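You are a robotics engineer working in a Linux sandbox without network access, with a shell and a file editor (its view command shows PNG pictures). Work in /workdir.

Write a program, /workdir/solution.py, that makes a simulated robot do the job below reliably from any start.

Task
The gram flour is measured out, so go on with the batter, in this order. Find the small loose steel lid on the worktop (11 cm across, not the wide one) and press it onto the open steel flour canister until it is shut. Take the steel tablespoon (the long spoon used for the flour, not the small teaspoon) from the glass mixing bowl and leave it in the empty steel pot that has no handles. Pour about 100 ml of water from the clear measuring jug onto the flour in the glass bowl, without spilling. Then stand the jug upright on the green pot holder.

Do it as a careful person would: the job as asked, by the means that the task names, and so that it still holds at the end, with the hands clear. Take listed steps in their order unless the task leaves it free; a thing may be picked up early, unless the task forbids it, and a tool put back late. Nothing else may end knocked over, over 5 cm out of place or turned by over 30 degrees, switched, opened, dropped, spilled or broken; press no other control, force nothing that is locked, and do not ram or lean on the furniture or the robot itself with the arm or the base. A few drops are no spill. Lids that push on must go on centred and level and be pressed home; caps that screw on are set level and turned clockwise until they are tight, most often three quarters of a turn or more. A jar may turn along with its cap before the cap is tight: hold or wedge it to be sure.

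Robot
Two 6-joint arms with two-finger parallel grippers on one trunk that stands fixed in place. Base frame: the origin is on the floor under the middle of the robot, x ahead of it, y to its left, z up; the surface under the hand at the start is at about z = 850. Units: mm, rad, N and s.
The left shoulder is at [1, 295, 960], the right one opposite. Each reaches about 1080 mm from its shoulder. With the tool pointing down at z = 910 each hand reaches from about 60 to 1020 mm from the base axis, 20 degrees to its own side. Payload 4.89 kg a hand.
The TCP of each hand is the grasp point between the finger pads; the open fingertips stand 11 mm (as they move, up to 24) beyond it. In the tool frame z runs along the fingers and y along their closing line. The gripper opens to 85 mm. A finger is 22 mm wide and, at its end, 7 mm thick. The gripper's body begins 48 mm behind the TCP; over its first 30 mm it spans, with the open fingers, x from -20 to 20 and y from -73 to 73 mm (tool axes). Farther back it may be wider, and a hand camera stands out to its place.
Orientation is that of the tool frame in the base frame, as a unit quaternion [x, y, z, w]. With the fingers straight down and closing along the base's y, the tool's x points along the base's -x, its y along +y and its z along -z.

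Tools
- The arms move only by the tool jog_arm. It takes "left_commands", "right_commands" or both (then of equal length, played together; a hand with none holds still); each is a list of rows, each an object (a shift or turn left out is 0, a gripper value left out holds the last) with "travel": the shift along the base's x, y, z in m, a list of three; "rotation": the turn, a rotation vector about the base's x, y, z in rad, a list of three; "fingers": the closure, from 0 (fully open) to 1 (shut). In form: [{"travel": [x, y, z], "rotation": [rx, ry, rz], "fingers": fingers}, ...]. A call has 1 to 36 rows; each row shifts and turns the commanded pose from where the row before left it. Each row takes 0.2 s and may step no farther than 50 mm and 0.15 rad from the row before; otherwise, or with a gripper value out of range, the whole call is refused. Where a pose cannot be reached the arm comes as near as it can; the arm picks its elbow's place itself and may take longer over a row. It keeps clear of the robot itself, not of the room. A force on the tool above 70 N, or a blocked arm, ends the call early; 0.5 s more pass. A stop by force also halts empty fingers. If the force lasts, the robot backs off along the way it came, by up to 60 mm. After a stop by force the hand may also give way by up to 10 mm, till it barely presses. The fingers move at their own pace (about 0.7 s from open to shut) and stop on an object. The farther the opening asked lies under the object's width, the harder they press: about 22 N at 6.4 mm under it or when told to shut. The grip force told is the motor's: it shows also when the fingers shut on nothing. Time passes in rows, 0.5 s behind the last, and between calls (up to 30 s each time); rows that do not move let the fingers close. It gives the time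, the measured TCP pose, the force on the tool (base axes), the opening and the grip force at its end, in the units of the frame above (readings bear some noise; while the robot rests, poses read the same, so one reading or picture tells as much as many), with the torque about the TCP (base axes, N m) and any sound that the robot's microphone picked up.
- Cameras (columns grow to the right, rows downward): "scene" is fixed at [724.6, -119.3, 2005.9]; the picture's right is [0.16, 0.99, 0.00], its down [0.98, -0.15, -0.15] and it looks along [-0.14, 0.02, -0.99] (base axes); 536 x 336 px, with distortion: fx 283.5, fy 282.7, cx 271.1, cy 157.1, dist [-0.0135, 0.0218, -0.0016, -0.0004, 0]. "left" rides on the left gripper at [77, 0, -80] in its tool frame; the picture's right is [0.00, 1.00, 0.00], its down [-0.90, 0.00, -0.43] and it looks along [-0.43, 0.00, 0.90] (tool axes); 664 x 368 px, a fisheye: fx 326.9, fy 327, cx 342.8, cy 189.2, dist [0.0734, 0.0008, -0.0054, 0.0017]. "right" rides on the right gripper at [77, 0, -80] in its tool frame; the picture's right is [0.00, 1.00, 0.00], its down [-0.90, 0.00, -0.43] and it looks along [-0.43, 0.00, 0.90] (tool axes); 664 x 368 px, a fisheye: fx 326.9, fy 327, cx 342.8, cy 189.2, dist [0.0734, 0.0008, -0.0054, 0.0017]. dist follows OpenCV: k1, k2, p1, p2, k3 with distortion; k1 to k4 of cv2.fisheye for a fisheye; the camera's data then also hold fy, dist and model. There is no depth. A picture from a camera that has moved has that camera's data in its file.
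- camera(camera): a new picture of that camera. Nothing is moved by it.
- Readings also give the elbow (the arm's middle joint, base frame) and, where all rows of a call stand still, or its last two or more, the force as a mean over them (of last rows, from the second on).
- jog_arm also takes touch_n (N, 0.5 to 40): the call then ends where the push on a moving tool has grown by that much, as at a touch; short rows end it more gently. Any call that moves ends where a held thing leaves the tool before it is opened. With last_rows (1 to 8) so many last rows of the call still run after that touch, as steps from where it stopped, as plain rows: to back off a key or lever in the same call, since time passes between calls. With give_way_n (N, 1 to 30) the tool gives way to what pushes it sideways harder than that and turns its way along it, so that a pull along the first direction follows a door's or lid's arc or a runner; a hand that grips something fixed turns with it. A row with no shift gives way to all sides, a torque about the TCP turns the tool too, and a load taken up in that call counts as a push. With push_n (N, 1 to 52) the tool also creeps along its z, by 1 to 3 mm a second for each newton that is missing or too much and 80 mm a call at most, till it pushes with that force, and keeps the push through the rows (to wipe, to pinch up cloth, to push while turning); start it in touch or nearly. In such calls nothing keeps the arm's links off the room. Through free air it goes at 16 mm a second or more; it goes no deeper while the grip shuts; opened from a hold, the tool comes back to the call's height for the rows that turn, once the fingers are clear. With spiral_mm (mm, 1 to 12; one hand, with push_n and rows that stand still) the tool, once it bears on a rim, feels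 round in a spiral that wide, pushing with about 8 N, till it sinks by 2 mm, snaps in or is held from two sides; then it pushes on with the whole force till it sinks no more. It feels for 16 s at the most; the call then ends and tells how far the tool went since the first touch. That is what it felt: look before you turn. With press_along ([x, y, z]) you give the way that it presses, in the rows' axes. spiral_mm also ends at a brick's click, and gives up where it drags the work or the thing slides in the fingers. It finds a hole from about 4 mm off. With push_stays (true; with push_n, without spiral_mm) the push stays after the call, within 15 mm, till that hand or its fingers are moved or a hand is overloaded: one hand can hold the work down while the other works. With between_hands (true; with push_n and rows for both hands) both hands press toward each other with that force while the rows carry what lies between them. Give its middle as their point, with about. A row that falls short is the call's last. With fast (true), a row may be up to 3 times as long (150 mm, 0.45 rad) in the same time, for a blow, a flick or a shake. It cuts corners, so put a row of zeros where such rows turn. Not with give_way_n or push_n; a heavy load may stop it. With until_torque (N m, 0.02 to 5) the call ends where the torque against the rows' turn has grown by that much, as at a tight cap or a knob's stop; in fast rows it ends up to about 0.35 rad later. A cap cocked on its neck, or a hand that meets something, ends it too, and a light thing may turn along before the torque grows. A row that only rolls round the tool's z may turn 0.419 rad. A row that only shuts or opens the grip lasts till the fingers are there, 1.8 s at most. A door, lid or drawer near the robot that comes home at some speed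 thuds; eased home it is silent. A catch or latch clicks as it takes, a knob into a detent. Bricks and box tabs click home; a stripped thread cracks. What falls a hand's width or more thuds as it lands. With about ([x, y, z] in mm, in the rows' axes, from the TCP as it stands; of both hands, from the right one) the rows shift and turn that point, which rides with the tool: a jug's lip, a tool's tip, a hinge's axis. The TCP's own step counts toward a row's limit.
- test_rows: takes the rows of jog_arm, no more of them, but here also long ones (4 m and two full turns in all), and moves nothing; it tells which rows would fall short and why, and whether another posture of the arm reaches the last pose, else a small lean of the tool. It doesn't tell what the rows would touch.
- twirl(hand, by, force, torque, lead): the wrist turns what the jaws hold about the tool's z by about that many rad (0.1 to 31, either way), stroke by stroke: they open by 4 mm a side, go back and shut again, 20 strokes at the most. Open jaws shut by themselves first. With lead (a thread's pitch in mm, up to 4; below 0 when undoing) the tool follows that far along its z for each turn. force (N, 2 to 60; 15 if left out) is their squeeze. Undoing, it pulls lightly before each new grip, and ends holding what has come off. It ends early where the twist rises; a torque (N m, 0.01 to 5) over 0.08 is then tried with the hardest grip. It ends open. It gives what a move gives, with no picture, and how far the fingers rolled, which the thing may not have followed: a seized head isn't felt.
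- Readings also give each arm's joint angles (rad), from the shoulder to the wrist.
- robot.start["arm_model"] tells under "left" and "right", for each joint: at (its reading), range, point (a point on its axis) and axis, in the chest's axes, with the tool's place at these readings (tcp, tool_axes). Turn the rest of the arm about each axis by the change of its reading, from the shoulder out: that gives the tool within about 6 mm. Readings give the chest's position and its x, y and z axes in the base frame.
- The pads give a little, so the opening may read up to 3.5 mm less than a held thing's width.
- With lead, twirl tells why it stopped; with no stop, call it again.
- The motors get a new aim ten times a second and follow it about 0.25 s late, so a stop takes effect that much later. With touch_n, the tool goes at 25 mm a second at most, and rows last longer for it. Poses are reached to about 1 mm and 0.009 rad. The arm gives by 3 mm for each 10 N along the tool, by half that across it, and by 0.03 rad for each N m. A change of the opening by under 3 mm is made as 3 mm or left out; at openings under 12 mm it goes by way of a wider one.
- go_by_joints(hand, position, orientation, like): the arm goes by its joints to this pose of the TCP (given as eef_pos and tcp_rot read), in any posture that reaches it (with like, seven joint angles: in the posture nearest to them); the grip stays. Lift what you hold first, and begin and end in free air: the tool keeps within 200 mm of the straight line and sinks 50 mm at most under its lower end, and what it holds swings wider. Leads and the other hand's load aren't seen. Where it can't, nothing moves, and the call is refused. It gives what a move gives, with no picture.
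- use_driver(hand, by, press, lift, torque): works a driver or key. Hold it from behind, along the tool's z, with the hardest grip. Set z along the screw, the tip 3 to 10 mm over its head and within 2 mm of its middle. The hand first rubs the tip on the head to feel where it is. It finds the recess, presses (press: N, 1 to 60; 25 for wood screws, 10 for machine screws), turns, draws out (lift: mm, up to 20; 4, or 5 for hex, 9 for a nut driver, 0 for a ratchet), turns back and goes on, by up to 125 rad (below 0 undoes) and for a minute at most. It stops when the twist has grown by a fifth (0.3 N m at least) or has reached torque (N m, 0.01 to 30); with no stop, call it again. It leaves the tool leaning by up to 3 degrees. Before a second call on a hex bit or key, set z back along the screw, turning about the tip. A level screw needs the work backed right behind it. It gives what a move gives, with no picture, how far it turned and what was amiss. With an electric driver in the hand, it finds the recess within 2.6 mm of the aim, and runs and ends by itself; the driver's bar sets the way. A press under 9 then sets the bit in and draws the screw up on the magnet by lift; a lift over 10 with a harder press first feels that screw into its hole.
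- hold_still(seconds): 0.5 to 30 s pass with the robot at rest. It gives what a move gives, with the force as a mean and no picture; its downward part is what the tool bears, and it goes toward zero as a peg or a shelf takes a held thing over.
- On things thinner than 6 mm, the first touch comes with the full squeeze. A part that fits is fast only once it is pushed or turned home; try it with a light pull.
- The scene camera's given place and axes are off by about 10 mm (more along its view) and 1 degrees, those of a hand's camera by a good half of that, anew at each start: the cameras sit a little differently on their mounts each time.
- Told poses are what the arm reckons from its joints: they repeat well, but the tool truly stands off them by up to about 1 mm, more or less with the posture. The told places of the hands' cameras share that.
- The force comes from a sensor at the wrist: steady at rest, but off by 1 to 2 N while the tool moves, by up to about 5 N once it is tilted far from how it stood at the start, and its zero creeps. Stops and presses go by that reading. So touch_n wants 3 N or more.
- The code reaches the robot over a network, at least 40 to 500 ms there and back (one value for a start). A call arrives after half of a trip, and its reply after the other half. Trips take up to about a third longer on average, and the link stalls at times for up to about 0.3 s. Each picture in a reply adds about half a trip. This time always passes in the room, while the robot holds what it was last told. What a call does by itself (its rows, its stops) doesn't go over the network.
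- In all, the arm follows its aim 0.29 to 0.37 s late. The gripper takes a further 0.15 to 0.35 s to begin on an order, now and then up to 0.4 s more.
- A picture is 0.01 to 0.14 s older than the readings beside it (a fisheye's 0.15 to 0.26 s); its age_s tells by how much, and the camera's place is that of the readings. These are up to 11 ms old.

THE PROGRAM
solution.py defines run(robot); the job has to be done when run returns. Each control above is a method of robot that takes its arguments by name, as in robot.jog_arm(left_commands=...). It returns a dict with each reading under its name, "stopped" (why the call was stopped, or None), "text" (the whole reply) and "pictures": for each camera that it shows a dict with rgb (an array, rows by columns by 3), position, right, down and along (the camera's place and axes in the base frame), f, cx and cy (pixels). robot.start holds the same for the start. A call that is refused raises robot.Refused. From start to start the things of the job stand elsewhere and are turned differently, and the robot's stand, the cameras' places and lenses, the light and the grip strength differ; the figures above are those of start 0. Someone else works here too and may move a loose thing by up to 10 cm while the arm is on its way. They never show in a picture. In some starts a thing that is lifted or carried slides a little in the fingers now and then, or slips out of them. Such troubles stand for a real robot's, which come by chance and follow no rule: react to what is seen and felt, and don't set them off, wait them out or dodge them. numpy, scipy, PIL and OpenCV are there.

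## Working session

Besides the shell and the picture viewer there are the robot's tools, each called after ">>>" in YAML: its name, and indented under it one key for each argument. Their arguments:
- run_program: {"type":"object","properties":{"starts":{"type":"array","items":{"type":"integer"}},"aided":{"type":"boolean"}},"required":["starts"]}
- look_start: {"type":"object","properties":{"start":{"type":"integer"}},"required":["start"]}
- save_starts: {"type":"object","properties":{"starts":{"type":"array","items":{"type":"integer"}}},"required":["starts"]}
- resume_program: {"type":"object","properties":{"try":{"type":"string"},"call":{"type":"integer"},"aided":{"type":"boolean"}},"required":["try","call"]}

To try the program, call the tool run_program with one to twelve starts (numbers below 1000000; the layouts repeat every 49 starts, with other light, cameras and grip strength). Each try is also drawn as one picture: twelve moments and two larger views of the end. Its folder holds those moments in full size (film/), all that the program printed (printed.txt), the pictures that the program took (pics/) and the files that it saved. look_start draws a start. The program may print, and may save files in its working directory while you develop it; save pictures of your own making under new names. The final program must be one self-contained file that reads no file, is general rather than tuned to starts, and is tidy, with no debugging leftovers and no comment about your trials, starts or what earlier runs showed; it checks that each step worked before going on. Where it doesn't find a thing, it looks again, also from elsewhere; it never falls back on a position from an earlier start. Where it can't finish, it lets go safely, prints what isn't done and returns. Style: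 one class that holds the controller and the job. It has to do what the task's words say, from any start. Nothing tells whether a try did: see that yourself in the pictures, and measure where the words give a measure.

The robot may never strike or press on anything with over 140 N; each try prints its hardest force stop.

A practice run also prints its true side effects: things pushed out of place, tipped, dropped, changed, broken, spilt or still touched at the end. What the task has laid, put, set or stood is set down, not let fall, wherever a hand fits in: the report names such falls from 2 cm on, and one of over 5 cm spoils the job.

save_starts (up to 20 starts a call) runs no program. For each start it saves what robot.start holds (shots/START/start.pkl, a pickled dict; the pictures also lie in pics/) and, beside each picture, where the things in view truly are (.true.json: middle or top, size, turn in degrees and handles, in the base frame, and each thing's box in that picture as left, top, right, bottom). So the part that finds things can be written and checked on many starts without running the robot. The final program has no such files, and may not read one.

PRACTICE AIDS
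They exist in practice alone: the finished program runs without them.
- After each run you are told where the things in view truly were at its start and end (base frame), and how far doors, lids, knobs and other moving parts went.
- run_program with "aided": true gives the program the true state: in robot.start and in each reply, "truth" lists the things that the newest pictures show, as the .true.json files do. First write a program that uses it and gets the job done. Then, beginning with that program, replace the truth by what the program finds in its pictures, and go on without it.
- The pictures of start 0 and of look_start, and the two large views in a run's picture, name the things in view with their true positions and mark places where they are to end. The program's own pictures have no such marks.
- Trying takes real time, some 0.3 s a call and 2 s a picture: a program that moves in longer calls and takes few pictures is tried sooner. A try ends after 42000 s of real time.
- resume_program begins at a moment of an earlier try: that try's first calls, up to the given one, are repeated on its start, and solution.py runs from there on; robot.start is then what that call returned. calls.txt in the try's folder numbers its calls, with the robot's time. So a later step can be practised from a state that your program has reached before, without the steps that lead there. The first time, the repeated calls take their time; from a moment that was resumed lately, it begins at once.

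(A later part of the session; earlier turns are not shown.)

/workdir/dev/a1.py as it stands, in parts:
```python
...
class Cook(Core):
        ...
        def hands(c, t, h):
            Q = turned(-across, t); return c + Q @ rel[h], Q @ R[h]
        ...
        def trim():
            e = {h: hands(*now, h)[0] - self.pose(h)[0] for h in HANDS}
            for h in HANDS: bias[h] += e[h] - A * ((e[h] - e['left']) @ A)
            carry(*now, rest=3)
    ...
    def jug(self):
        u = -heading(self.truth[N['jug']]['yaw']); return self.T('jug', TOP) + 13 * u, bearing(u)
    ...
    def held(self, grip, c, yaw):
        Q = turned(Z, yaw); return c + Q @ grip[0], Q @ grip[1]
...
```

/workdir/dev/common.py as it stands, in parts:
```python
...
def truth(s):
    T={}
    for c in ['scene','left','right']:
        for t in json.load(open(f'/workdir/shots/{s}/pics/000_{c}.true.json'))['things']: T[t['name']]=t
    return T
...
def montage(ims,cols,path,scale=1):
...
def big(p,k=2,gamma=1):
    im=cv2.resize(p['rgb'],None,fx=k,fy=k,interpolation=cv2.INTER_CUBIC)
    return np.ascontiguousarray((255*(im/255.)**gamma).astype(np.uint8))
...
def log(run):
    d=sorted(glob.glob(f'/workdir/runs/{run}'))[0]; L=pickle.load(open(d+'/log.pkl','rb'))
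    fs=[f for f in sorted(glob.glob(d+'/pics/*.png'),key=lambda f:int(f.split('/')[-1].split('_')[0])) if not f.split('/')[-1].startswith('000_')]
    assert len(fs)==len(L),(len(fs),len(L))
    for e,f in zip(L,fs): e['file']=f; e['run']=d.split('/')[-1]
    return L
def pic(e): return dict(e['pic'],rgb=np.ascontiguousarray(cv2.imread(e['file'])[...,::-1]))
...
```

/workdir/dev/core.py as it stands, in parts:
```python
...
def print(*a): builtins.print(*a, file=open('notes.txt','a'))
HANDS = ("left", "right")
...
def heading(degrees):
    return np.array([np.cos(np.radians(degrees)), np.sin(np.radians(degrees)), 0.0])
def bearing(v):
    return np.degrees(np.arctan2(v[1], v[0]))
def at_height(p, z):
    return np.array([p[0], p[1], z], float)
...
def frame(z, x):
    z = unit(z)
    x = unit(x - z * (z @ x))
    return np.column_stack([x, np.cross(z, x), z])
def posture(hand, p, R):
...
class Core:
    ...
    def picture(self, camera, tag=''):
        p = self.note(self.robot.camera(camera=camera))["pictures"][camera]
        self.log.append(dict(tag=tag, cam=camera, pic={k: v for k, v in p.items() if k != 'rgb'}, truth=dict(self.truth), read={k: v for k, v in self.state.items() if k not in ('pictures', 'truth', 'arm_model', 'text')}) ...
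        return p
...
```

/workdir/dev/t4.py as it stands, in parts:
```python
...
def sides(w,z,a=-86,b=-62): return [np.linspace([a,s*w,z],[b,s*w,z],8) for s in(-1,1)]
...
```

View /workdir/start0/pics/000_scene.png

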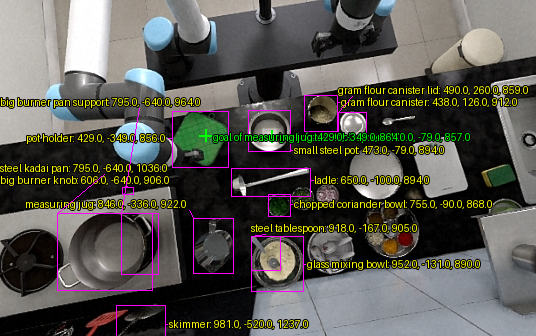

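```bash
cd /workdir; ls runs/020_start17 runs/020_start17/film | head -50; cat runs/020_start17/notes.txt; cat runs/020_start17/printed.txt | tail -20; cat dev/psi.py | head -40
```

```text
runs/020_start17:
calls.txt
film
film.png
log.pkl
notes.txt
pics
printed.txt
solution.py

runs/020_start17/film:
00_0s.png
01_22s.png
02_40s.png
03_67s.png
04_92s.png
05_120s.png
06_144s.png
07_182s.png
08_235s.png
09_306s.png
10_364s.png
11_395s.png
MOVED 71.8 gram flour canister lid [440.0, 310.0, 859.0] [445.0, 305.0, 859.0] -90.0 -89.0 0
   lidheld [ 1. -1.  0.] t 0 sq11
   lidhigh [0. 0. 1.] t 0 sq11
   lidup [0. 1. 0.] t 5 sq10
MOVED 106.9 small steel pot [386.0, -76.0, 894.0] [458.0, -71.0, 894.0] -7.0 -7.0 0
   liddown [0. 0. 1.] t 0 sq11
   lidfree [ 0.  0. -4.] t 0 sq-1
TEXT ['heard: snap']
short left 19 [0.421, 0.019, 0.0, 1.876, 1.899, 1.573, -0.543]
press 1004.1 1002.1 48.6 1002.8
   shut 134.9 [444, 101, 970] y-89 t0 w85.1
   grip False 164.4 [869, -117, 905] y-150 t20 w16.6
   lift 169.8 [856, -125, 1029] y-150 t20 w16.6
[ 795.8 -155.2 1081.9]
   over 174.1 [431, -96, 1037] y-138 t29 w16.6
-140 [ 386.  -131.7 1100.2]
   down True 957 180.2 [437, -89, 905] y-138 t21 w16.6
   left 187.3 [437, -89, 904] y-140 t19 w43.2
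[458. -71.   0.]
stage [ 722.5 -254.4  850. ] 55 90 1 -155 78
   carried False 224.0 [755, -256, 934] y81 t1 w5.1
   lifted False 254.8 [756, -252, 943] y82 t2 w7.0
   38 272.5 [919, 46, 1021] y83 t37 w6.4
   58 285.0 [919, 41, 1016] y84 t56 w6.4
   38 323.5 [920, 46, 1022] y83 t37 w6.4
   63 338.1 [919, 38, 1018] y85 t61 w6.4
end yaw -130 37
   over 373.2 [428, -310, 1021] y53 t5 w5.8
down True 1000.5
   stood 383.7 [433, -305, 933] y64 t1 w32.0
   end 386.6 [433, -305, 933] y64 t1 w32.0
from common import *
from kin import *
def hd(a): return np.array([np.cos(np.radians(a)),np.sin(np.radians(a)),0])
def frame(z,x):
    z=z/np.linalg.norm(z); x=x-z*(x@z); x/=np.linalg.norm(x); return np.column_stack([x,np.cross(z,x),z])
def balls(half): return np.array([(0,s*half,z,r) for s in(-1,1) for z,r in((-45,20),(-70,20))]+[(0,s*(half-18),0,14) for s in (-1,1)]+[(0,0,-100,43),(77,0,-88,30),(45,0,-100,28)])
be=np.radians(10)
for s in range(49):
    T=truth(s)
    if 'gram flour canister' not in T: print(s,'none'); continue
    lid=(np.array(T['glass mixing bowl']['centre'])+[490-952,391,0])*[1,1,0]; can=np.array(T['gram flour canister']['centre'])*[1,1,0]; out=[]
    for psi in range(-170,10,5):
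        cl=1e9; D=0; q7=0; Dm=1e9
        for h,O,d,half in (('left',hd(psi+180),62,50),('right',hd(psi),71,32)):
            R=frame(-Z*np.cos(be)-O*np.sin(be),O)
            for e in (0,12):
                B=balls(half); P=lid+O*(d+e)+Z*875+B[:,:3]@R.T
                cl=min(cl,(np.hypot(*(P-can)[:,:2].T)-52-B[:,3]).min())
            ks=[ik(h,c+O*d+Z*z,R) for c,z in((lid,875),(lid,1020),(can,1020))]
            D=max(D,*[k['D'] for k in ks]); Dm=min(Dm,*[k['D'] for k in ks]); q=[k['q'][5] for k in ks]; q7=max(q7,*np.abs(q),np.ptp(q))
        out.append((min(cl,30,800-D,(2.95-q7)*100)-abs(psi+70)*0.05,psi,cl,D,q7,Dm))
    b=max(out); v=can-lid
    print(s,lid[:2],'can %d %d'%(np.hypot(*v[:2]),np.degrees(np.arctan2(v[1],v[0]))),'psi %d cl %d D %d q7 %.2f Dmin %d'%b[1:])
```

```bash
cd /workdir/runs; for d in 019_* 020_*; do f=$d/notes.txt; [ -f $f ] || f=$d/printed.txt; echo "$d $(grep -E '^   (carried|lifted|38|5[0-9]|6[0-9]|over|stood) ' $f | tail -8 | awk '{printf "%s:%s,%s,%s ", $1,$(NF-3),$(NF-1),$NF}')"; done; cat 020_start16/notes.txt | head -12; grep -n "MOVED.*pot" 020_*/notes.txt; sed -n 1,75p 020_start16/calls.txt | cut -c1-150 | tail -32
```

```text
019_start0 over:1037],t29,w16.8 carried:938],t1,w4.8 lifted:944],t2,w7.2 38:1026],t36,w7.2 62:1019],t60,w7.2 over:1034],t2,w7.2 stood:933],t1,w32.0 
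019_start1 over:1036],t31,w16.7 carried:938],t1,w5.1 lifted:943],t2,w7.3 38:1026],t36,w7.3 62:1020],t60,w7.3 over:1033],t2,w7.3 stood:933],t1,w32.7 
019_start2 over:1037],t31,w16.8 carried:938],t1,w5.2 lifted:943],t1,w7.3 38:1025],t36,w7.3 62:1019],t60,w7.3 over:1032],t4,w6.3 stood:933],t1,w31.8 
020_start11 carried:938],t1,w5.3 lifted:944],t2,w7.2 38:1025],t36,w7.2 58:1018],t56,w7.2 38:1024],t36,w7.2 63:1019],t61,w7.2 over:1032],t2,w7.2 stood:933],t1,w32.9 
020_start12 carried:938],t1,w4.3 lifted:943],t2,w7.2 38:1025],t36,w7.2 58:1018],t56,w7.2 38:1026],t36,w7.2 63:1020],t61,w7.2 over:1033],t2,w7.2 stood:933],t1,w32.9 
020_start14 carried:938],t1,w5.2 lifted:943],t2,w7.0 38:1020],t36,w6.7 58:1014],t56,w6.7 38:1011],t38,w4.4 63:1012],t63,w4.4 over:1006],t5,w4.1 stood:933],t1,w31.8 
020_start15 carried:938],t1,w4.8 lifted:943],t2,w7.2 38:1025],t36,w7.2 58:1018],t56,w7.2 38:1025],t36,w7.2 63:1020],t61,w7.2 over:1033],t3,w7.2 stood:933],t1,w32.8 
020_start16 carried:938],t1,w4.8 lifted:943],t2,w7.2 38:1026],t36,w7.2 58:1018],t56,w7.2 38:1026],t36,w7.2 63:1020],t61,w7.2 over:1033],t2,w7.2 stood:933],t1,w32.8 
020_start17 carried:934],t1,w5.1 lifted:943],t2,w7.0 38:1021],t37,w6.4 58:1016],t56,w6.4 38:1022],t37,w6.4 63:1018],t61,w6.4 over:1021],t5,w5.8 stood:933],t1,w32.0 
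020_start18 carried:938],t1,w5.1 lifted:943],t2,w7.0 38:1026],t36,w7.0 58:1019],t56,w7.0 38:1026],t36,w7.0 63:1020],t61,w7.0 over:1033],t2,w7.0 stood:933],t1,w32.6 
020_start5 carried:939],t1,w5.3 lifted:943],t2,w7.2 38:1025],t36,w7.2 58:1017],t56,w7.2 38:1025],t36,w7.2 63:1020],t61,w7.2 over:1034],t2,w7.2 stood:933],t1,w32.9 
020_start6 carried:935],t1,w3.2 lifted:943],t2,w7.0 38:1027],t36,w7.0 58:1020],t56,w7.0 38:1027],t36,w7.0 63:1022],t61,w7.0 over:1032],t2,w7.0 stood:933],t1,w32.6 
020_start7 carried:938],t1,w5.1 lifted:944],t2,w7.0 38:1025],t36,w7.0 58:1017],t56,w7.0 38:1026],t36,w7.0 63:1019],t61,w7.0 over:1034],t3,w7.0 stood:933],t1,w32.8 
020_start8 carried:939],t1,w4.3 lifted:943],t2,w7.3 38:1025],t36,w7.3 58:1017],t56,w7.3 38:1025],t36,w7.3 63:1019],t61,w7.3 over:1033],t2,w7.3 stood:933],t1,w32.1 
020_start9 carried:938],t1,w4.8 lifted:943],t2,w7.1 38:1026],t36,w7.1 58:1018],t56,w7.1 38:1026],t36,w7.1 63:1021],t61,w7.1 over:1015],t8,w3.9 stood:932],t1,w32.0 
MOVED 70.6 gram flour canister lid [540.0, 310.0, 859.0] [542.0, 304.0, 859.0] -90.0 -91.0 0
STOP 83.2 stopped in row 4 (left hand): the held thing left the tool; the comman
STOP 84.6 stopped in row 3 (left hand): the held thing left the tool; the comman
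STOP 85.6 stopped in row 1 (left hand): the held thing left the tool; the comman
   lidheld [ -0.  -0. -10.] t 0 sq3
MOVED 92.7 teaspoon [550.0, 500.0, 857.0] [548.0, 512.0, 857.0] -90.0 -94.0 18
MOVED 92.7 spice box lid [745.0, 360.0, 857.0] [749.0, 360.0, 857.0] -90.0 -90.0 0
STOP 92.7 stopped in row 7 (right hand): the held thing left the tool; the comma
TEXT ['heard: thud']
   lidhigh [ 101.  203. -206.] t 159 sq-1
   lidup [ 102.  199. -114.] t 159 sq-1
   liddown [100. 206. -97.] t 159 sq-1
020_start11/notes.txt:17:MOVED 219.2 small steel pot [462.0, 27.0, 894.0] [457.0, 29.0, 894.0] 17.0 17.0 0
020_start17/notes.txt:5:MOVED 106.9 small steel pot [386.0, -76.0, 894.0] [458.0, -71.0, 894.0] -7.0 -7.0 0
020_start5/notes.txt:6:MOVED 140.9 small steel pot [480.0, -60.0, 894.0] [515.0, -58.0, 894.0] -90.0 -90.0 0
020_start5/notes.txt:8:MOVED 142.4 small steel pot [515.0, -58.0, 894.0] [533.0, -56.0, 894.0] -90.0 -90.0 0
44 66.3 s jog_arm
45 66.4 s camera
46 68.4 s jog_arm
47 70.6 s jog_arm
48 72.4 s jog_arm
49 73.8 s jog_arm
50 75.1 s jog_arm
51 76.9 s jog_arm
52 78.3 s jog_arm
53 81.7 s jog_arm
54 83.2 s jog_arm
55 84.6 s jog_arm
56 85.6 s jog_arm
57 85.7 s camera
58 85.8 s camera
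59 90.9 s jog_arm
60 92.7 s jog_arm
61 95.1 s jog_arm
62 95.2 s camera
63 95.3 s camera
64 97.8 s jog_arm
65 99.9 s jog_arm
66 101.5 s jog_arm
67 101.6 s camera
68 101.8 s camera
69 104.2 s jog_arm
70 107.3 s jog_arm
71 112.7 s jog_arm
72 114.9 s jog_arm
73 115.0 s camera
74 115.1 s camera
75 116.8 s jog_arm
```

```bash
cd /workdir/dev; cat > psi2.py <<'E'
from common import *
from core import *
import builtins; print=builtins.print
balls = np.array([(0, s * y, z, r) for s in (-1, 1) for y, z, r in ((50, -45, 20), (50, -70, 20), (32, 0, 14))] + [(0, 0, -100, 43), (77, 0, -88, 30), (45, 0, -100, 28)])
def frames(psi,lean):
    out = {'right': heading(psi), 'left': -heading(psi)}
    return out, {h: frame(-Z * np.cos(np.radians(lean[h])) - o * np.sin(np.radians(lean[h])), o) for h, o in out.items()}
def ev(psi,lid,can,lean,zl,e2):
    out,R=frames(psi,lean); cl=[];st=[];ro=[]
    for h in HANDS:
        for e in (61,e2):
            P = at_height(lid, 875) + out[h] * e + balls[:, :3] @ R[h].T
            cl.append((np.hypot(*(P - can)[:, :2].T) - 52 - balls[:, 3]).min())
        stretch, roll = np.array([posture(h, at_height(c, z) + out[h] * 61, R[h])[:2] for c, z in ((lid, 875), (lid, zl), (can, 1100))]).T
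        st.append(stretch.max()); ro.append(max(np.abs(roll).max(), np.ptp(roll)))
    return min(cl),max(st),max(ro)
for s in range(49):
    T=truth(s)
    if 'gram flour canister' not in T: continue
    lid=(np.array(T['glass mixing bowl']['centre'])+[490-952,391,0])*[1,1,0]; can=np.array(T['gram flour canister']['centre'])*[1,1,0]
    rows=[]
    for zl,e2 in((1100,75),(1020,68)):
        b=max([(min(30,c,(808-st)*2,200*(3.03-ro))-.05*abs(p+70),p,c,st,ro) for p in range(-180,20,2) for c,st,ro in [ev(p,lid,can,dict(left=10,right=10),zl,e2)]]); rows.append(b)
    v=can-lid
    if rows[0][2]<20: print(s,lid[:2],'can %d %d'%(np.hypot(*v[:2]),bearing(v)),*['| psi %d cl %d D %d q7 %.2f'%b[1:] for b in rows])
E
python3 psi2.py
```

```text
1 [490. 360.] can 185 -120 | psi -76 cl 19 D 798 q7 1.76 | psi -68 cl 30 D 775 q7 1.62
6 [440. 310.] can 139 -97 | psi -164 cl 6 D 741 q7 2.97 | psi -20 cl 22 D 793 q7 2.10
8 [540. 310.] can 161 -118 | psi -66 cl 6 D 803 q7 1.42 | psi -52 cl 25 D 793 q7 1.60
11 [490. 360.] can 139 -107 | psi -164 cl -5 D 799 q7 3.06 | psi -48 cl -1 D 808 q7 1.59
16 [540. 310.] can 173 -122 | psi -70 cl 17 D 797 q7 1.50 | psi -60 cl 31 D 779 q7 1.45
24 [440. 310.] can 141 -92 | psi -162 cl 12 D 738 q7 2.95 | psi -18 cl 19 D 796 q7 2.15
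29 [490. 360.] can 147 -82 | psi -154 cl 19 D 787 q7 2.92 | psi -154 cl 19 D 753 q7 2.92
30 [490. 360.] can 157 -116 | psi -68 cl -1 D 809 q7 1.62 | psi -54 cl 18 D 798 q7 1.47
36 [540. 360.] can 184 -124 | psi -94 cl 12 D 803 q7 2.01 | psi -74 cl 27 D 794 q7 1.68
37 [490. 310.] can 160 -98 | psi -160 cl 18 D 753 q7 2.91 | psi -34 cl 23 D 796 q7 1.93
42 [540. 310.] can 165 -117 | psi -66 cl 8 D 803 q7 1.42 | psi -52 cl 27 D 793 q7 1.61
47 [540. 260.] can 134 -107 | psi -44 cl 0 D 807 q7 1.82 | psi -30 cl 18 D 798 q7 2.05
```

```bash
cd /workdir/dev
python3 - <<'E'
from common import *
ims=[]
for r in ('020_start14','020_start5'):
    L=log(r)
    for tag in ('tilt38','overholder','spoonover','jug2grip','jug1grip'):
        e=[e for e in L if e['tag']==tag and e['cam']=='right'][-1]; ims.append(cv2.resize(big(pic(e),1,.8),None,fx=.7,fy=.7))
    e=[e for e in L if e['tag']=='overholder' and e['cam']=='scene'][-1]; ims.append(cv2.resize(big(pic(e),1,.8),None,fx=.76,fy=.76))
montage(ims,3,'/workdir/viz/a.png')
E
```

```text
(no output)
```

View /workdir/viz/a.png

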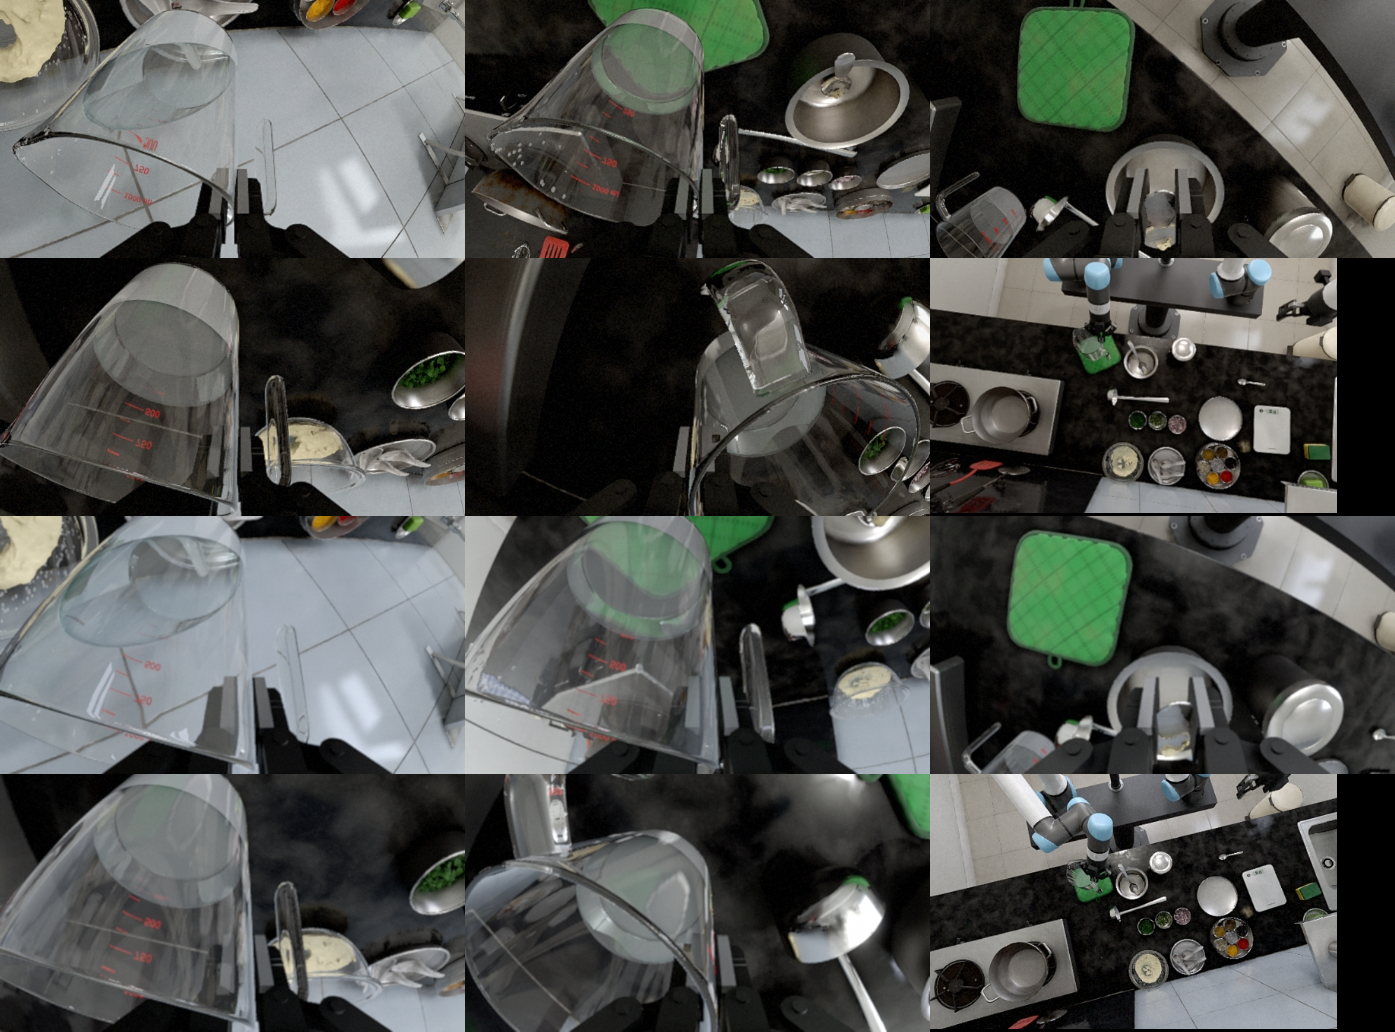

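Create /workdir/dev/main.py:
```python
"""Shuts the flour canister, moves the tablespoon into the pot, pours 100 ml of
water onto the flour and stands the jug on the pot holder.

Lengths are in mm and angles in degrees; places are in the robot's base frame.
A pose is a pair of a position and a rotation matrix.
"""
import cv2
import numpy as np
from scipy.ndimage import gaussian_filter1d
from scipy.optimize import least_squares
from scipy.spatial.transform import Rotation

X, Y, Z = np.eye(3)
HANDS = ("left", "right")
SHOULDER = {"left": np.array([60.0, 420.0, 960.0]), "right": np.array([60.0, -420.0, 960.0])}
CAMERA = np.array([77.0, 0.0, -80.0])  # in the tool frame
GAZE = 18.5  # from the tool's axis to a line of sight that is clear of the fingers
TOP = 850.0  # the worktop

HEIGHT = {"lid": 16.0, "canister": 125.0, "pot": 88.0, "bowl": 80.6, "jug": 145.5, "pot holder": 12.0}
RIMS = {"lid": (36.7, 55.3), "canister": (50.9,), "pot": (66.8, 77.8), "bowl": (91.0,), "jug": (59.2,)}
# How each thing looks from above, ring by ring: feature, height, inner and outer radius, weight.
LOOKS = {
    "lid": [("edge", 15, 54, 56, 1), ("edge", 17, 34, 36, 0.3), ("bright", 16, 0, 52, 1),
            ("bright", 16, 61, 72, -1), ("yellow", 16, 0, 52, -1)],
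    "canister": [("edge", 125, 51, 53, 1), ("yellow", 125, 0, 48, 1), ("yellow", 125, 57, 66, -0.5),
                 ("bright", 125, 0, 48, -0.3), ("green", 125, 0, 48, -1), ("red", 125, 0, 48, -1)],
    "pot": [("edge", 88, 77, 79, 1), ("edge", 88, 68, 70, 0.5), ("bright", 88, 71, 77, 1),
            ("bright", 88, 84, 92, -0.5), ("yellow", 88, 0, 75, -1), ("green", 88, 0, 75, -1)],
    "bowl": [("edge", 81, 88, 92, 1), ("yellow", 35, 25, 55, 1), ("bright", 35, 0, 55, 1),
             ("bright", 35, 70, 85, -0.5)],
    "jug": [("edge", 145, 58, 61, 1), ("edge", 45, 47, 52, 1), ("pale", 45, 0, 42, 1),
            ("bright", 45, 0, 42, -0.5), ("bright", 45, 58, 80, -1), ("pale", 45, 75, 95, -1)],
    "pot holder": [("green", 12, 0, 90, 1), ("green", 12, 115, 140, -1)],
}
# The least likeness, and the least share of its rims on edges, for a thing to count as seen.
LEAST = {"lid": (1.1, 0.6), "canister": (0.4, 0.5), "pot": (0.8, 0.6), "bowl": (1.2, 0.5),
         "jug": (0.1, 0.6), "pot holder": (0.6, 0.0)}

LID_GRIP = (60.5, 23.4)  # a TCP's distance from the held lid's axis, and its height over the lid's lower edge
JUG_LIP = np.array([73.5, 0.0, 145.0])  # in the jug's frame: x toward the spout, z up from its foot
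POUR_WAY = -100.0  # the spout's bearing at which the right arm reaches through the whole pour
POUR_ML = 100.0


# Geometry

def unit(v):
    return np.asarray(v, float) / np.linalg.norm(v)


def heading(degrees):
    return np.array([np.cos(np.radians(degrees)), np.sin(np.radians(degrees)), 0.0])


def bearing(v):
    return np.degrees(np.arctan2(v[1], v[0]))


def wrapped(degrees):
    return (degrees + 180) % 360 - 180


def at_height(p, z):
    return np.array([p[0], p[1], z], float)


def apart(p, q):
    """The distance between two places as seen from above."""
    return np.hypot(p[0] - q[0], p[1] - q[1])


def turned(axis, degrees):
    return Rotation.from_rotvec(np.radians(degrees) * np.asarray(axis, float)).as_matrix()


def rotvec(R):
    return Rotation.from_matrix(R).as_rotvec()


def frame(z, x):
    z = unit(z)
    x = unit(x - z * (z @ x))
    return np.column_stack([x, np.cross(z, x), z])


def leaning(side, degrees):
    """The tool pointing down with its camera on that side, its wrist leaning that way by so much."""
    return turned(np.cross(Z, heading(side)), degrees) @ frame(-Z, heading(side))


def backed(pose, distance):
    return pose[0] - distance * pose[1][:, 2], pose[1]


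def raised(pose, distance):
    return pose[0] + distance * Z, pose[1]


def posture(hand, p, R):
    """For a tool pose: the arm's stretch (817 mm at most), its last joint's angle (rad) and its wrist link."""
    side = 1.0 if hand == "left" else -1.0
    wrist = p - 241.8 * R[:, 2] - SHOULDER[hand]
    swing = bearing(wrist) + side * np.degrees(np.arcsin(133.6 / max(np.hypot(*wrist[:2]), 140.0)))
    across = heading(swing + 90.0)
    link = unit(np.cross(R[:, 2], across))
    stretch = np.linalg.norm(wrist - 99.8 * link + side * 133.6 * across)
    return stretch, np.arctan2(link @ R[:, 1], -link @ R[:, 0]), link


def leeway(hand, poses):
    """How far, in about mm, the arm stays from the limits of its reach and roll along these poses."""
    stretch, roll = np.array([posture(hand, *pose)[:2] for pose in poses]).T
    widest = max(np.abs(roll).max(), np.abs(np.diff(roll)).max(initial=0))
    return min(805 - stretch.max(), 100 * (3.0 - widest))


def homeward(hand, p):
    return bearing(SHOULDER[hand] - p)


def viewpoint(hand, target, distance, side, slant):
    """A tool pose within reach whose camera sees the target, as nearly as may be from the side and slant asked."""
    options = [(more, share) for more in range(0, 45, 3) for share in (1, 0.75, 0.5, 0.25, 0)]
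    for more, share in sorted(options, key=lambda option: option[0] + 30 * (1 - option[1])):
        way, angle = homeward(hand, target) + share * side, min(slant + more, 55)
        R = leaning(way, angle - GAZE)
        p = target + distance * turned(np.cross(Z, heading(way)), angle) @ Z - R @ CAMERA
        if leeway(hand, [(p, R)]) > 8:
            return p, R
    return None


def shares(count, ease=False, rest=0):
    """The parts of a way that are done after each row, with rows of rest at the end."""
    count = max(1, int(np.ceil(count * (1.6 if ease else 1))))
    u = np.arange(1, count + 1) / count
    return np.r_[(1 - np.cos(np.pi * u)) / 2 if ease else u, np.ones(rest)]


def sweep(hand, start, goal, count):
    """Poses on a straight way that turn the tool the way round that its last joint allows."""
    (p0, R0), (p1, R1) = start, goal
    roll0, roll1 = posture(hand, p0, R0)[1], posture(hand, p1, R1)[1]
    path = []
    for u in shares(count):
        p, z, roll = p0 + u * (p1 - p0), unit(R0[:, 2] + u * (R1[:, 2] - R0[:, 2])), roll0 + u * (roll1 - roll0)
        link = posture(hand, p, frame(z, X))[2]
        path.append((p, frame(z, -np.cos(roll) * link - np.sin(roll) * np.cross(z, link))))
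    return path


# Pictures

def make_view(picture):
    """A picture with its camera's axes and the colour and edge maps that the finders use."""
    rgb = cv2.GaussianBlur(picture["rgb"].astype(np.float32), (0, 0), 0.6)
    red, green, blue = np.moveaxis(rgb, 2, 0)
    white = float(np.clip(np.percentile(rgb.mean(2), 98), 130, 255))
    grey, value = rgb.mean(2) / white, rgb.max(2) + 30
    dv, du = np.gradient(grey)
    gain = 1 / (du * du + dv * dv + 0.008 ** 2)
    midtone = np.clip(1 - np.abs(np.log(np.maximum(grey, 0.01) / 0.4)) / 0.8, 0, 1)
    return dict(picture, axes=np.column_stack([picture[k] for k in ("right", "down", "along")]),
                grey=grey, blue=picture["rgb"][..., 2].astype(np.float32) / white,
                grain=cv2.GaussianBlur(np.dstack([(du * du - dv * dv) * gain, 2 * du * dv * gain]), (0, 0), 1.2),
                bright=np.clip((grey - 0.2) / 0.35, 0, 1),
                pale=midtone * np.clip(1.5 - 8 * np.ptp(rgb, axis=2) / value, 0, 1),
                yellow=np.clip((np.minimum(red, green) - blue) / value / 0.2, 0, 1),
                green=np.clip((green - np.maximum(red, blue)) / value / 0.15, 0, 1),
                red=np.clip((red - np.maximum(green, blue)) / value / 0.25, 0, 1))


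def remounted(view, mount):
    """The view with its camera shifted and turned in its own axes."""
    axes = view["axes"]
    return dict(view, position=view["position"] + axes @ mount[:3], axes=axes @ turned(mount[3:6], 1))


def project(view, points):
    x, y, z = np.moveaxis((points - view["position"]) @ view["axes"], -1, 0)
    k = view["dist"]
    if view["model"] == "fisheye":
        r = np.hypot(x, y) + 1e-9
        angle = np.arctan2(r, z)
        scale = angle * np.polyval([*k[::-1], 1], angle ** 2) / r
        u, v = x * scale, y * scale
    else:
        x, y = x / z, y / z
        r2 = x * x + y * y
        scale = np.polyval([k[4], k[1], k[0], 1], r2)
        u = x * scale + 2 * k[2] * x * y + k[3] * (r2 + 2 * x * x)
        v = y * scale + 2 * k[3] * x * y + k[2] * (r2 + 2 * y * y)
    return np.stack([view["f"] * u + view["cx"], view["fy"] * v + view["cy"]], -1)


def pick(image, pixels):
    pixels = pixels.astype(np.float32)
    return cv2.remap(image, pixels[..., 0], pixels[..., 1], cv2.INTER_LINEAR, borderMode=cv2.BORDER_REPLICATE)


def inside(view, pixels):
    height, width = view["grey"].shape
    return ((pixels > 1) & (pixels < [width - 2, height - 2])).all(-1)


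def ring(centre, radius, height=0.0, side=0.0, half=178.0):
    """Points on a level circle over a centre, or on its arc to both sides of a bearing."""
    angles = np.radians(np.linspace(side - half, side + half, round(half / 2) + 1))
    return centre + np.column_stack([radius * np.cos(angles), radius * np.sin(angles), np.full_like(angles, height)])


def likeness(view, name, centre, half, cell):
    """A map of how much the worktop round a centre looks like the thing, and the places of the map's cells."""
    pad = int(max(term[3] for term in LOOKS[name]) / cell) + 3
    steps = np.arange(-int(half / cell) - pad, int(half / cell) + pad + 1) * cell
    gx, gy = np.meshgrid(centre[0] + steps, centre[1] + steps, indexing="ij")
    kx, ky = np.meshgrid(*[np.arange(-pad, pad + 1) * cell] * 2, indexing="ij")
    radius = np.hypot(kx, ky) + 1e-9
    score = 0
    for feature, height, inner, outer, weight in LOOKS[name]:
        pixels = project(view, np.dstack([gx, gy, np.full_like(gx, TOP + height)]))
        seen = inside(view, pixels).astype(np.float32)
        band = np.clip(np.minimum(radius - inner, outer - radius) / cell + 1, 0, 1)
        band /= band.sum()
        if feature == "edge":
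            dx, dy = np.gradient(cv2.GaussianBlur(pick(view["grey"], pixels), (0, 0), 0.7))
            gain = seen / (dx * dx + dy * dy + 0.012 ** 2)
            term = (cv2.filter2D((dx * dx - dy * dy) * gain, -1, band * (kx * kx - ky * ky) / radius ** 2)
                    + cv2.filter2D(2 * dx * dy * gain, -1, band * 2 * kx * ky / radius ** 2))
        else:
            term = cv2.filter2D(pick(view[feature], pixels) * seen, -1, band)
        score = score + weight * term / np.maximum(cv2.filter2D(seen, -1, band), 0.7)
    core = np.s_[pad:-pad, pad:-pad]
    return score[core], np.dstack([gx, gy, np.full_like(gx, TOP)])[core]


def candidates(views, name, centre, half, cell, count):
    """The likeliest places of a thing, each with its likeness."""
    maps = [likeness(view, name, centre, half, cell) for view in views]
    score, places = np.mean([score for score, _ in maps], axis=0), maps[0][1]
    found = []
    for _ in range(count):
        best = np.unravel_index(score.argmax(), score.shape)
        found.append((score[best], places[best]))
        score[np.linalg.norm(places - places[best], axis=2) < 50] = -9
    return found


def alignment(view, curves):
    """How well the picture's edges run along each of these curves, from -1 to 1."""
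    pixels = project(view, curves)
    tangent = np.gradient(pixels, axis=-2)
    angle = 2 * np.arctan2(tangent[..., 1], tangent[..., 0])
    grain = pick(view["grain"], pixels)
    return -((grain[..., 0] * np.cos(angle) + grain[..., 1] * np.sin(angle)) * inside(view, pixels)).mean(-1)


def trace(view, curve, reach, line):
    """The strongest edges (or thin bright lines) near a curve: their pixels, normals and clearness."""
    pixels = project(view, curve)
    tangent = np.gradient(pixels, axis=0)
    tangent /= np.linalg.norm(tangent, axis=1, keepdims=True) + 1e-9
    normal = tangent[:, ::-1] * [1, -1]
    offsets = np.arange(-reach - 4, reach + 4.01, 0.25)
    strip = pixels[:, None] + offsets[:, None] * normal[:, None]
    image = view["blue" if line else "grey"]
    profile = np.mean([pick(image, strip + s * tangent[:, None]) for s in (-1.5, 0, 1.5)], axis=0)
    if line:
        profile = gaussian_filter1d(profile, 2, axis=1)
        middle, before, after = profile[:, 16:-16], profile[:, 6:-26], profile[:, 26:-6]
        energy = np.maximum(middle - np.maximum(before, after) / 2 - (before + after) / 4, 0) / 3
    else:
        energy = gaussian_filter1d(np.abs(np.gradient(profile, 0.25, axis=1)), 4.5, axis=1)[:, 16:-16]
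    offsets = offsets[16:-16]
    best = (energy * (1 - 0.3 * (offsets / reach) ** 2)).argmax(1)
    strength = energy[np.arange(len(best)), best]
    clear = strength ** 2 / (strength ** 2 + 0.012 ** 2) * inside(view, pixels) * (np.abs(offsets[best]) < reach)
    return pixels + offsets[best, None] * normal, normal, clear


def fit_edges(model, guess, spread, reaches=(6, 4, 2.5, 2.5), line=False):
    """Fits model(values) -> [(view, curve), ...] to the pictures.

    Gives the values and the share of the curves that lies on edges."""
    guess, spread = np.asarray(guess, float), np.asarray(spread, float)

    def gaps(x):
        return ((np.concatenate([project(view, curve) for view, curve in model(x)]) - found) * normal).sum(1)

    values = guess
    for reach in reaches:
        found, normal, clear = map(np.concatenate, zip(*[trace(*part, reach, line) for part in model(values)]))
        values = least_squares(lambda x: np.r_[gaps(x) * clear, (x - guess) / spread], values,
                               loss="cauchy", f_scale=reach / 4, x_scale=spread, max_nfev=12).x
    return values, np.mean(clear * (np.abs(gaps(values)) < 1.2))


# Finding things

def fit_rims(name, views, guess):
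    """The foot of a round thing that stands near the guess, and how well its rims fit."""
    def rims(x):
        return [(view, ring(at_height(x, TOP), radius, HEIGHT[name])) for view in views for radius in RIMS[name]]

    values, quality = fit_edges(rims, guess[:2], (5, 5), line=name == "canister")
    return at_height(values, TOP), quality


def spot(name, views, guess, half=140):
    """Where the thing stands within so far of the guess, or None."""
    for score, place in candidates(views, name, guess, half, 1.25, 3):
        place, quality = fit_rims(name, views, place) if name in RIMS else (place, 1.0)
        if score >= LEAST[name][0] and quality >= LEAST[name][1]:
            return place
    return None


def fit_mount(views, guess):
    """How a hand's camera truly sits, from views of the canister's rim; None if they don't agree."""
    radius, height = RIMS["canister"][0], HEIGHT["canister"]
    sightings = []
    for view in views:
        start = candidates([view], "canister", guess, 40, 1.25, 1)[0][1]
        foot, _ = fit_edges(lambda x: [(view, ring(x, radius, height))], start, (5, 5, 8), (8, 5, 3, 2.5), True)
        sightings.append((foot + height * Z - view["position"]) @ view["axes"])

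    def misfit(x):
        cameras = [remounted(view, x) for view in views]
        rims = [camera["position"] + camera["axes"] @ seen for camera, seen in zip(cameras, sightings)]
        return np.r_[(np.array(rims) - at_height(x[6:], TOP + height)).ravel(), x[:3] / 6, x[3:6] / 0.6]

    rough = least_squares(misfit, np.r_[np.zeros(6), guess[:2]])
    values, quality = fit_edges(
        lambda x: [(remounted(view, x), ring(at_height(x[6:], TOP), radius, height)) for view in views],
        rough.x, (2, 2, 2, 0.2, 0.2, 0.2, 2, 2), (3, 2.5), True)
    return values[:6] if quality > 0.6 and np.abs(rough.fun[:-6]).max() < 4.5 else None


def fit_lid(views, centre, tilt=np.zeros(3)):
    """From both hands' views: the middle of the lid's lower edge and its tilt (a rotation vector), or None."""
    def outline(x):
        Q = turned(at_height(x[3:5], 0), 1)
        curves = []
        for view, sign in zip(views, (1, -1)):
            side = bearing(view["position"] - x[:3])
            for radius, height, half in ((36.7, 15.9, 128), (55.3, 15.3, 28), (56.0, 0.0, 24)):
                curves.append((dict(view, position=view["position"] + sign * x[5:]),
                               x[:3] + ring(np.zeros(3), radius, height, side, half) @ Q.T))
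        return curves

    fits = [fit_edges(outline, np.r_[centre + dz * Z, tilt[:2], 0, 0, 0], (4, 4, 4, 4, 4, 0.5, 0.5, 0.3),
                      (7, 4, 2.5, 2.5)) for dz in (0, -5, 5)]
    values, quality = max(fits, key=lambda fit: fit[1])
    return (values[:3], at_height(values[3:5], 0)) if quality > 0.52 else None


def handle_outline(tip, way, pitch, half_width=9.2):
    """The end of the spoon's handle, which rises by pitch toward its tip. Takes arrays of poses too."""
    arc, run = np.radians(np.arange(-90, 91, 22.5)), np.linspace(12, 42, 10)
    back = np.r_[run[::-1], 9.2 - 9.2 * np.cos(arc), run]
    aside = half_width * np.r_[-np.ones(10), np.sin(arc), np.ones(10)]
    way, pitch = np.radians(way)[..., None], np.radians(pitch)[..., None]
    level = back * np.cos(pitch)
    offsets = np.broadcast_arrays(-level * np.cos(way) - aside * np.sin(way),
                                  -level * np.sin(way) + aside * np.cos(way), -back * np.sin(pitch))
    return tip[..., None, :] + np.stack(offsets, -1)


def fit_handle(views, guess):
    """The tip, bearing and pitch of the spoon's handle near a guess of them, and how well they fit."""
    return fit_edges(lambda x: [(view, handle_outline(x[:3], x[3], x[4])) for view in views],
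                     guess, (5, 5, 5, 5, 5), (7, 4, 2.5, 2.5))


def spot_handle(views, vessel, centre):
    """The tip, bearing and pitch of a spoon's handle that sticks out over a vessel's rim, or None."""
    side, beyond, skew = (grid.ravel() for grid in np.meshgrid(
        np.arange(0, 360, 1.5), np.arange(12, 70, 4.0), np.arange(-24, 25, 8.0)))
    radius = RIMS[vessel][-1] + beyond
    tips = centre + np.column_stack([radius * np.cos(np.radians(side)), radius * np.sin(np.radians(side)),
                                     HEIGHT[vessel] + 3 + 0.7 * beyond])
    score = 0
    for view in views:
        edge, within, around = (handle_outline(tips, side + skew, 26.0, width) for width in (9.2, 4, 14))
        contrast = pick(view["bright"], project(view, within)) - pick(view["bright"], project(view, around))
        score = score + alignment(view, edge) + 0.5 * contrast.mean(1)
    fits = [fit_handle(views, np.r_[tips[i], side[i] + skew[i], 26]) for i in np.argsort(-score)[:3]]
    handle, quality = max(fits, key=lambda fit: fit[1])
    return handle if quality > 0.45 else None


def on_jug(points, foot, way):
    """Points of the jug's own frame, for a jug that stands there with its spout that way."""
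    return foot + points @ turned(Z, way).T


def jug_rim(half=178.0, spout=11.6):
    angles = np.linspace(-half, half, round(half / 2) + 1)
    return ring(np.zeros(3), RIMS["jug"][0] + spout * np.exp(-(angles / 17.5) ** 2), HEIGHT["jug"], 0, half)


def fit_jug(views, foot, way):
    """The jug's foot and the bearing of its spout near a guess of them, and how well they fit."""
    values, quality = fit_edges(lambda x: [(view, on_jug(jug_rim(), x[:3], x[3])) for view in views],
                                np.r_[foot, way], (4, 4, 3 if len(views) > 1 else 0.3, 5))
    return values[:3], values[3], quality


def spout_way(views, foot):
    """The rough bearing of the jug's spout, told by the spout and by the handle opposite."""
    ways = np.arange(0, 360, 4.0)

    def all_round(points):
        return np.array([on_jug(points, foot, way) for way in ways])

    def handle(aside):
        return all_round(np.linspace([-86, aside, 135], [-62, aside, 135], 8))

    score = 0
    for view in views:
        score = score + alignment(view, all_round(jug_rim(32))) - alignment(view, all_round(jug_rim(16, 0)))
        for sign in (-1, 1):
            sheen = pick(view["grey"], project(view, handle(5 * sign))).mean(1).clip(0, 0.5)
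            score = score + (alignment(view, handle(11.8 * sign)) + sheen) / 2
    return ways[score.argmax()]


def water_in_jug(views, foot, way):
    """The water in the standing jug in ml, from the height of its surface under the rim; None if unclear."""
    def bore(level):
        return 47.8 + 0.073 * level

    feet = [fit_jug([view], foot, way)[0] for view in views]
    levels = np.arange(15, 110, 0.5)
    score = sum(alignment(view, np.array([ring(base, bore(level), level) for level in levels]))
                for view, base in zip(views, feet))
    (level,), quality = fit_edges(lambda x: [(view, ring(base, bore(x[0]), x[0])) for view, base in zip(views, feet)],
                                  [levels[score.argmax()]], [3], (3, 2.5))
    return np.pi * (bore(level) ** 3 - bore(3.1) ** 3) / (3 * 0.073) / 1000 if quality > 0.3 else None


# Planning grips

def plan_lid_grip(lid, canister):
    """The side from which the right hand takes the lid, with the left opposite: clear of the canister, in reach."""
    balls = np.array([(0, sign * y, z, r) for sign in (-1, 1) for y, z, r in ((50, -45, 20), (50, -70, 20), (32, 0, 14))]
                     + [(0, 0, -100, 43), (77, 0, -88, 30), (45, 0, -100, 28)])

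    def merit(side):
        margins = [30]
        for hand, way in (("right", side), ("left", side + 180)):
            R, grip = leaning(way, 10), LID_GRIP[0] * heading(way) + LID_GRIP[1] * Z
            for standoff in (0, 8):
                parts = lid + grip + standoff * heading(way) + balls[:, :3] @ R.T
                margins.append((apart(parts.T, canister) - 52 - balls[:, 3]).min())
            margins.append(2 * leeway(hand, [(p + grip, R) for p in (lid, lid + 145 * Z, canister + 225 * Z)]) + 6)
        return min(margins) - 0.05 * abs(side + 70)

    return max(range(-180, 20, 2), key=merit)


def rim_pinch(angle, lean, sign, height):
    """A grip on the jug's wall, in the jug's frame: so far round from the spout, leaning along the wall."""
    out = heading(angle)
    along = sign * np.cross(Z, out)
    back = unit(Z + 0.09 * out) * np.cos(np.radians(lean)) + along * np.sin(np.radians(lean))
    return 56 * out + height * Z, frame(-back, along)


def holding(grip, foot, way):
    """The tool's pose for that grip on an upright jug."""
    return on_jug(grip[0], foot, way), turned(Z, way) @ grip[1]


def tipping(grip, bowl, tilt):
    """The tool's pose for that grip with the jug tilted so far, its lip over the flour."""
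    forward = heading(POUR_WAY)
    Q = turned(np.cross(Z, forward), tilt) @ turned(Z, POUR_WAY)
    lip = bowl - 10 * (forward + X) + Z * np.interp(tilt, (0, 30, 48, 60, 70), (255, 200, 150, 128, 115))
    return lip + Q @ (grip[0] - JUG_LIP), Q @ grip[1]


def tilt_that_keeps(ml):
    """The tool's tilt at which the jug keeps so much water."""
    return 58 + (412 - ml) / 21.8


def jug_course(foot, way, goal, turn, u):
    """The jug's foot and bearing part of the way to a goal; it turns mostly once it has left its place."""
    return foot + u * (goal - foot), way + u * u * turn


def plan_jug_carry(foot, way, goal, turns, others):
    """An upright grip and one of these turns that keep the arm in reach and the handle off the other things."""
    def merit(plan):
        grip, turn = plan
        course = [jug_course(foot, way, goal, turn, u) for u in np.linspace(0, 1, 11)]
        poses = [raised(holding(grip, *place), 30) for place in course]
        bulk = np.array([p + R @ part - place[0] for (p, R), place in zip(poses, course)
                         for part in ((107, 0, -90), (0, 73, -60), (0, -73, -60))])
        room = min(apart(base - 100 * heading(spout), other) - radius
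                   for base, spout in course[1:] for other, radius in others)
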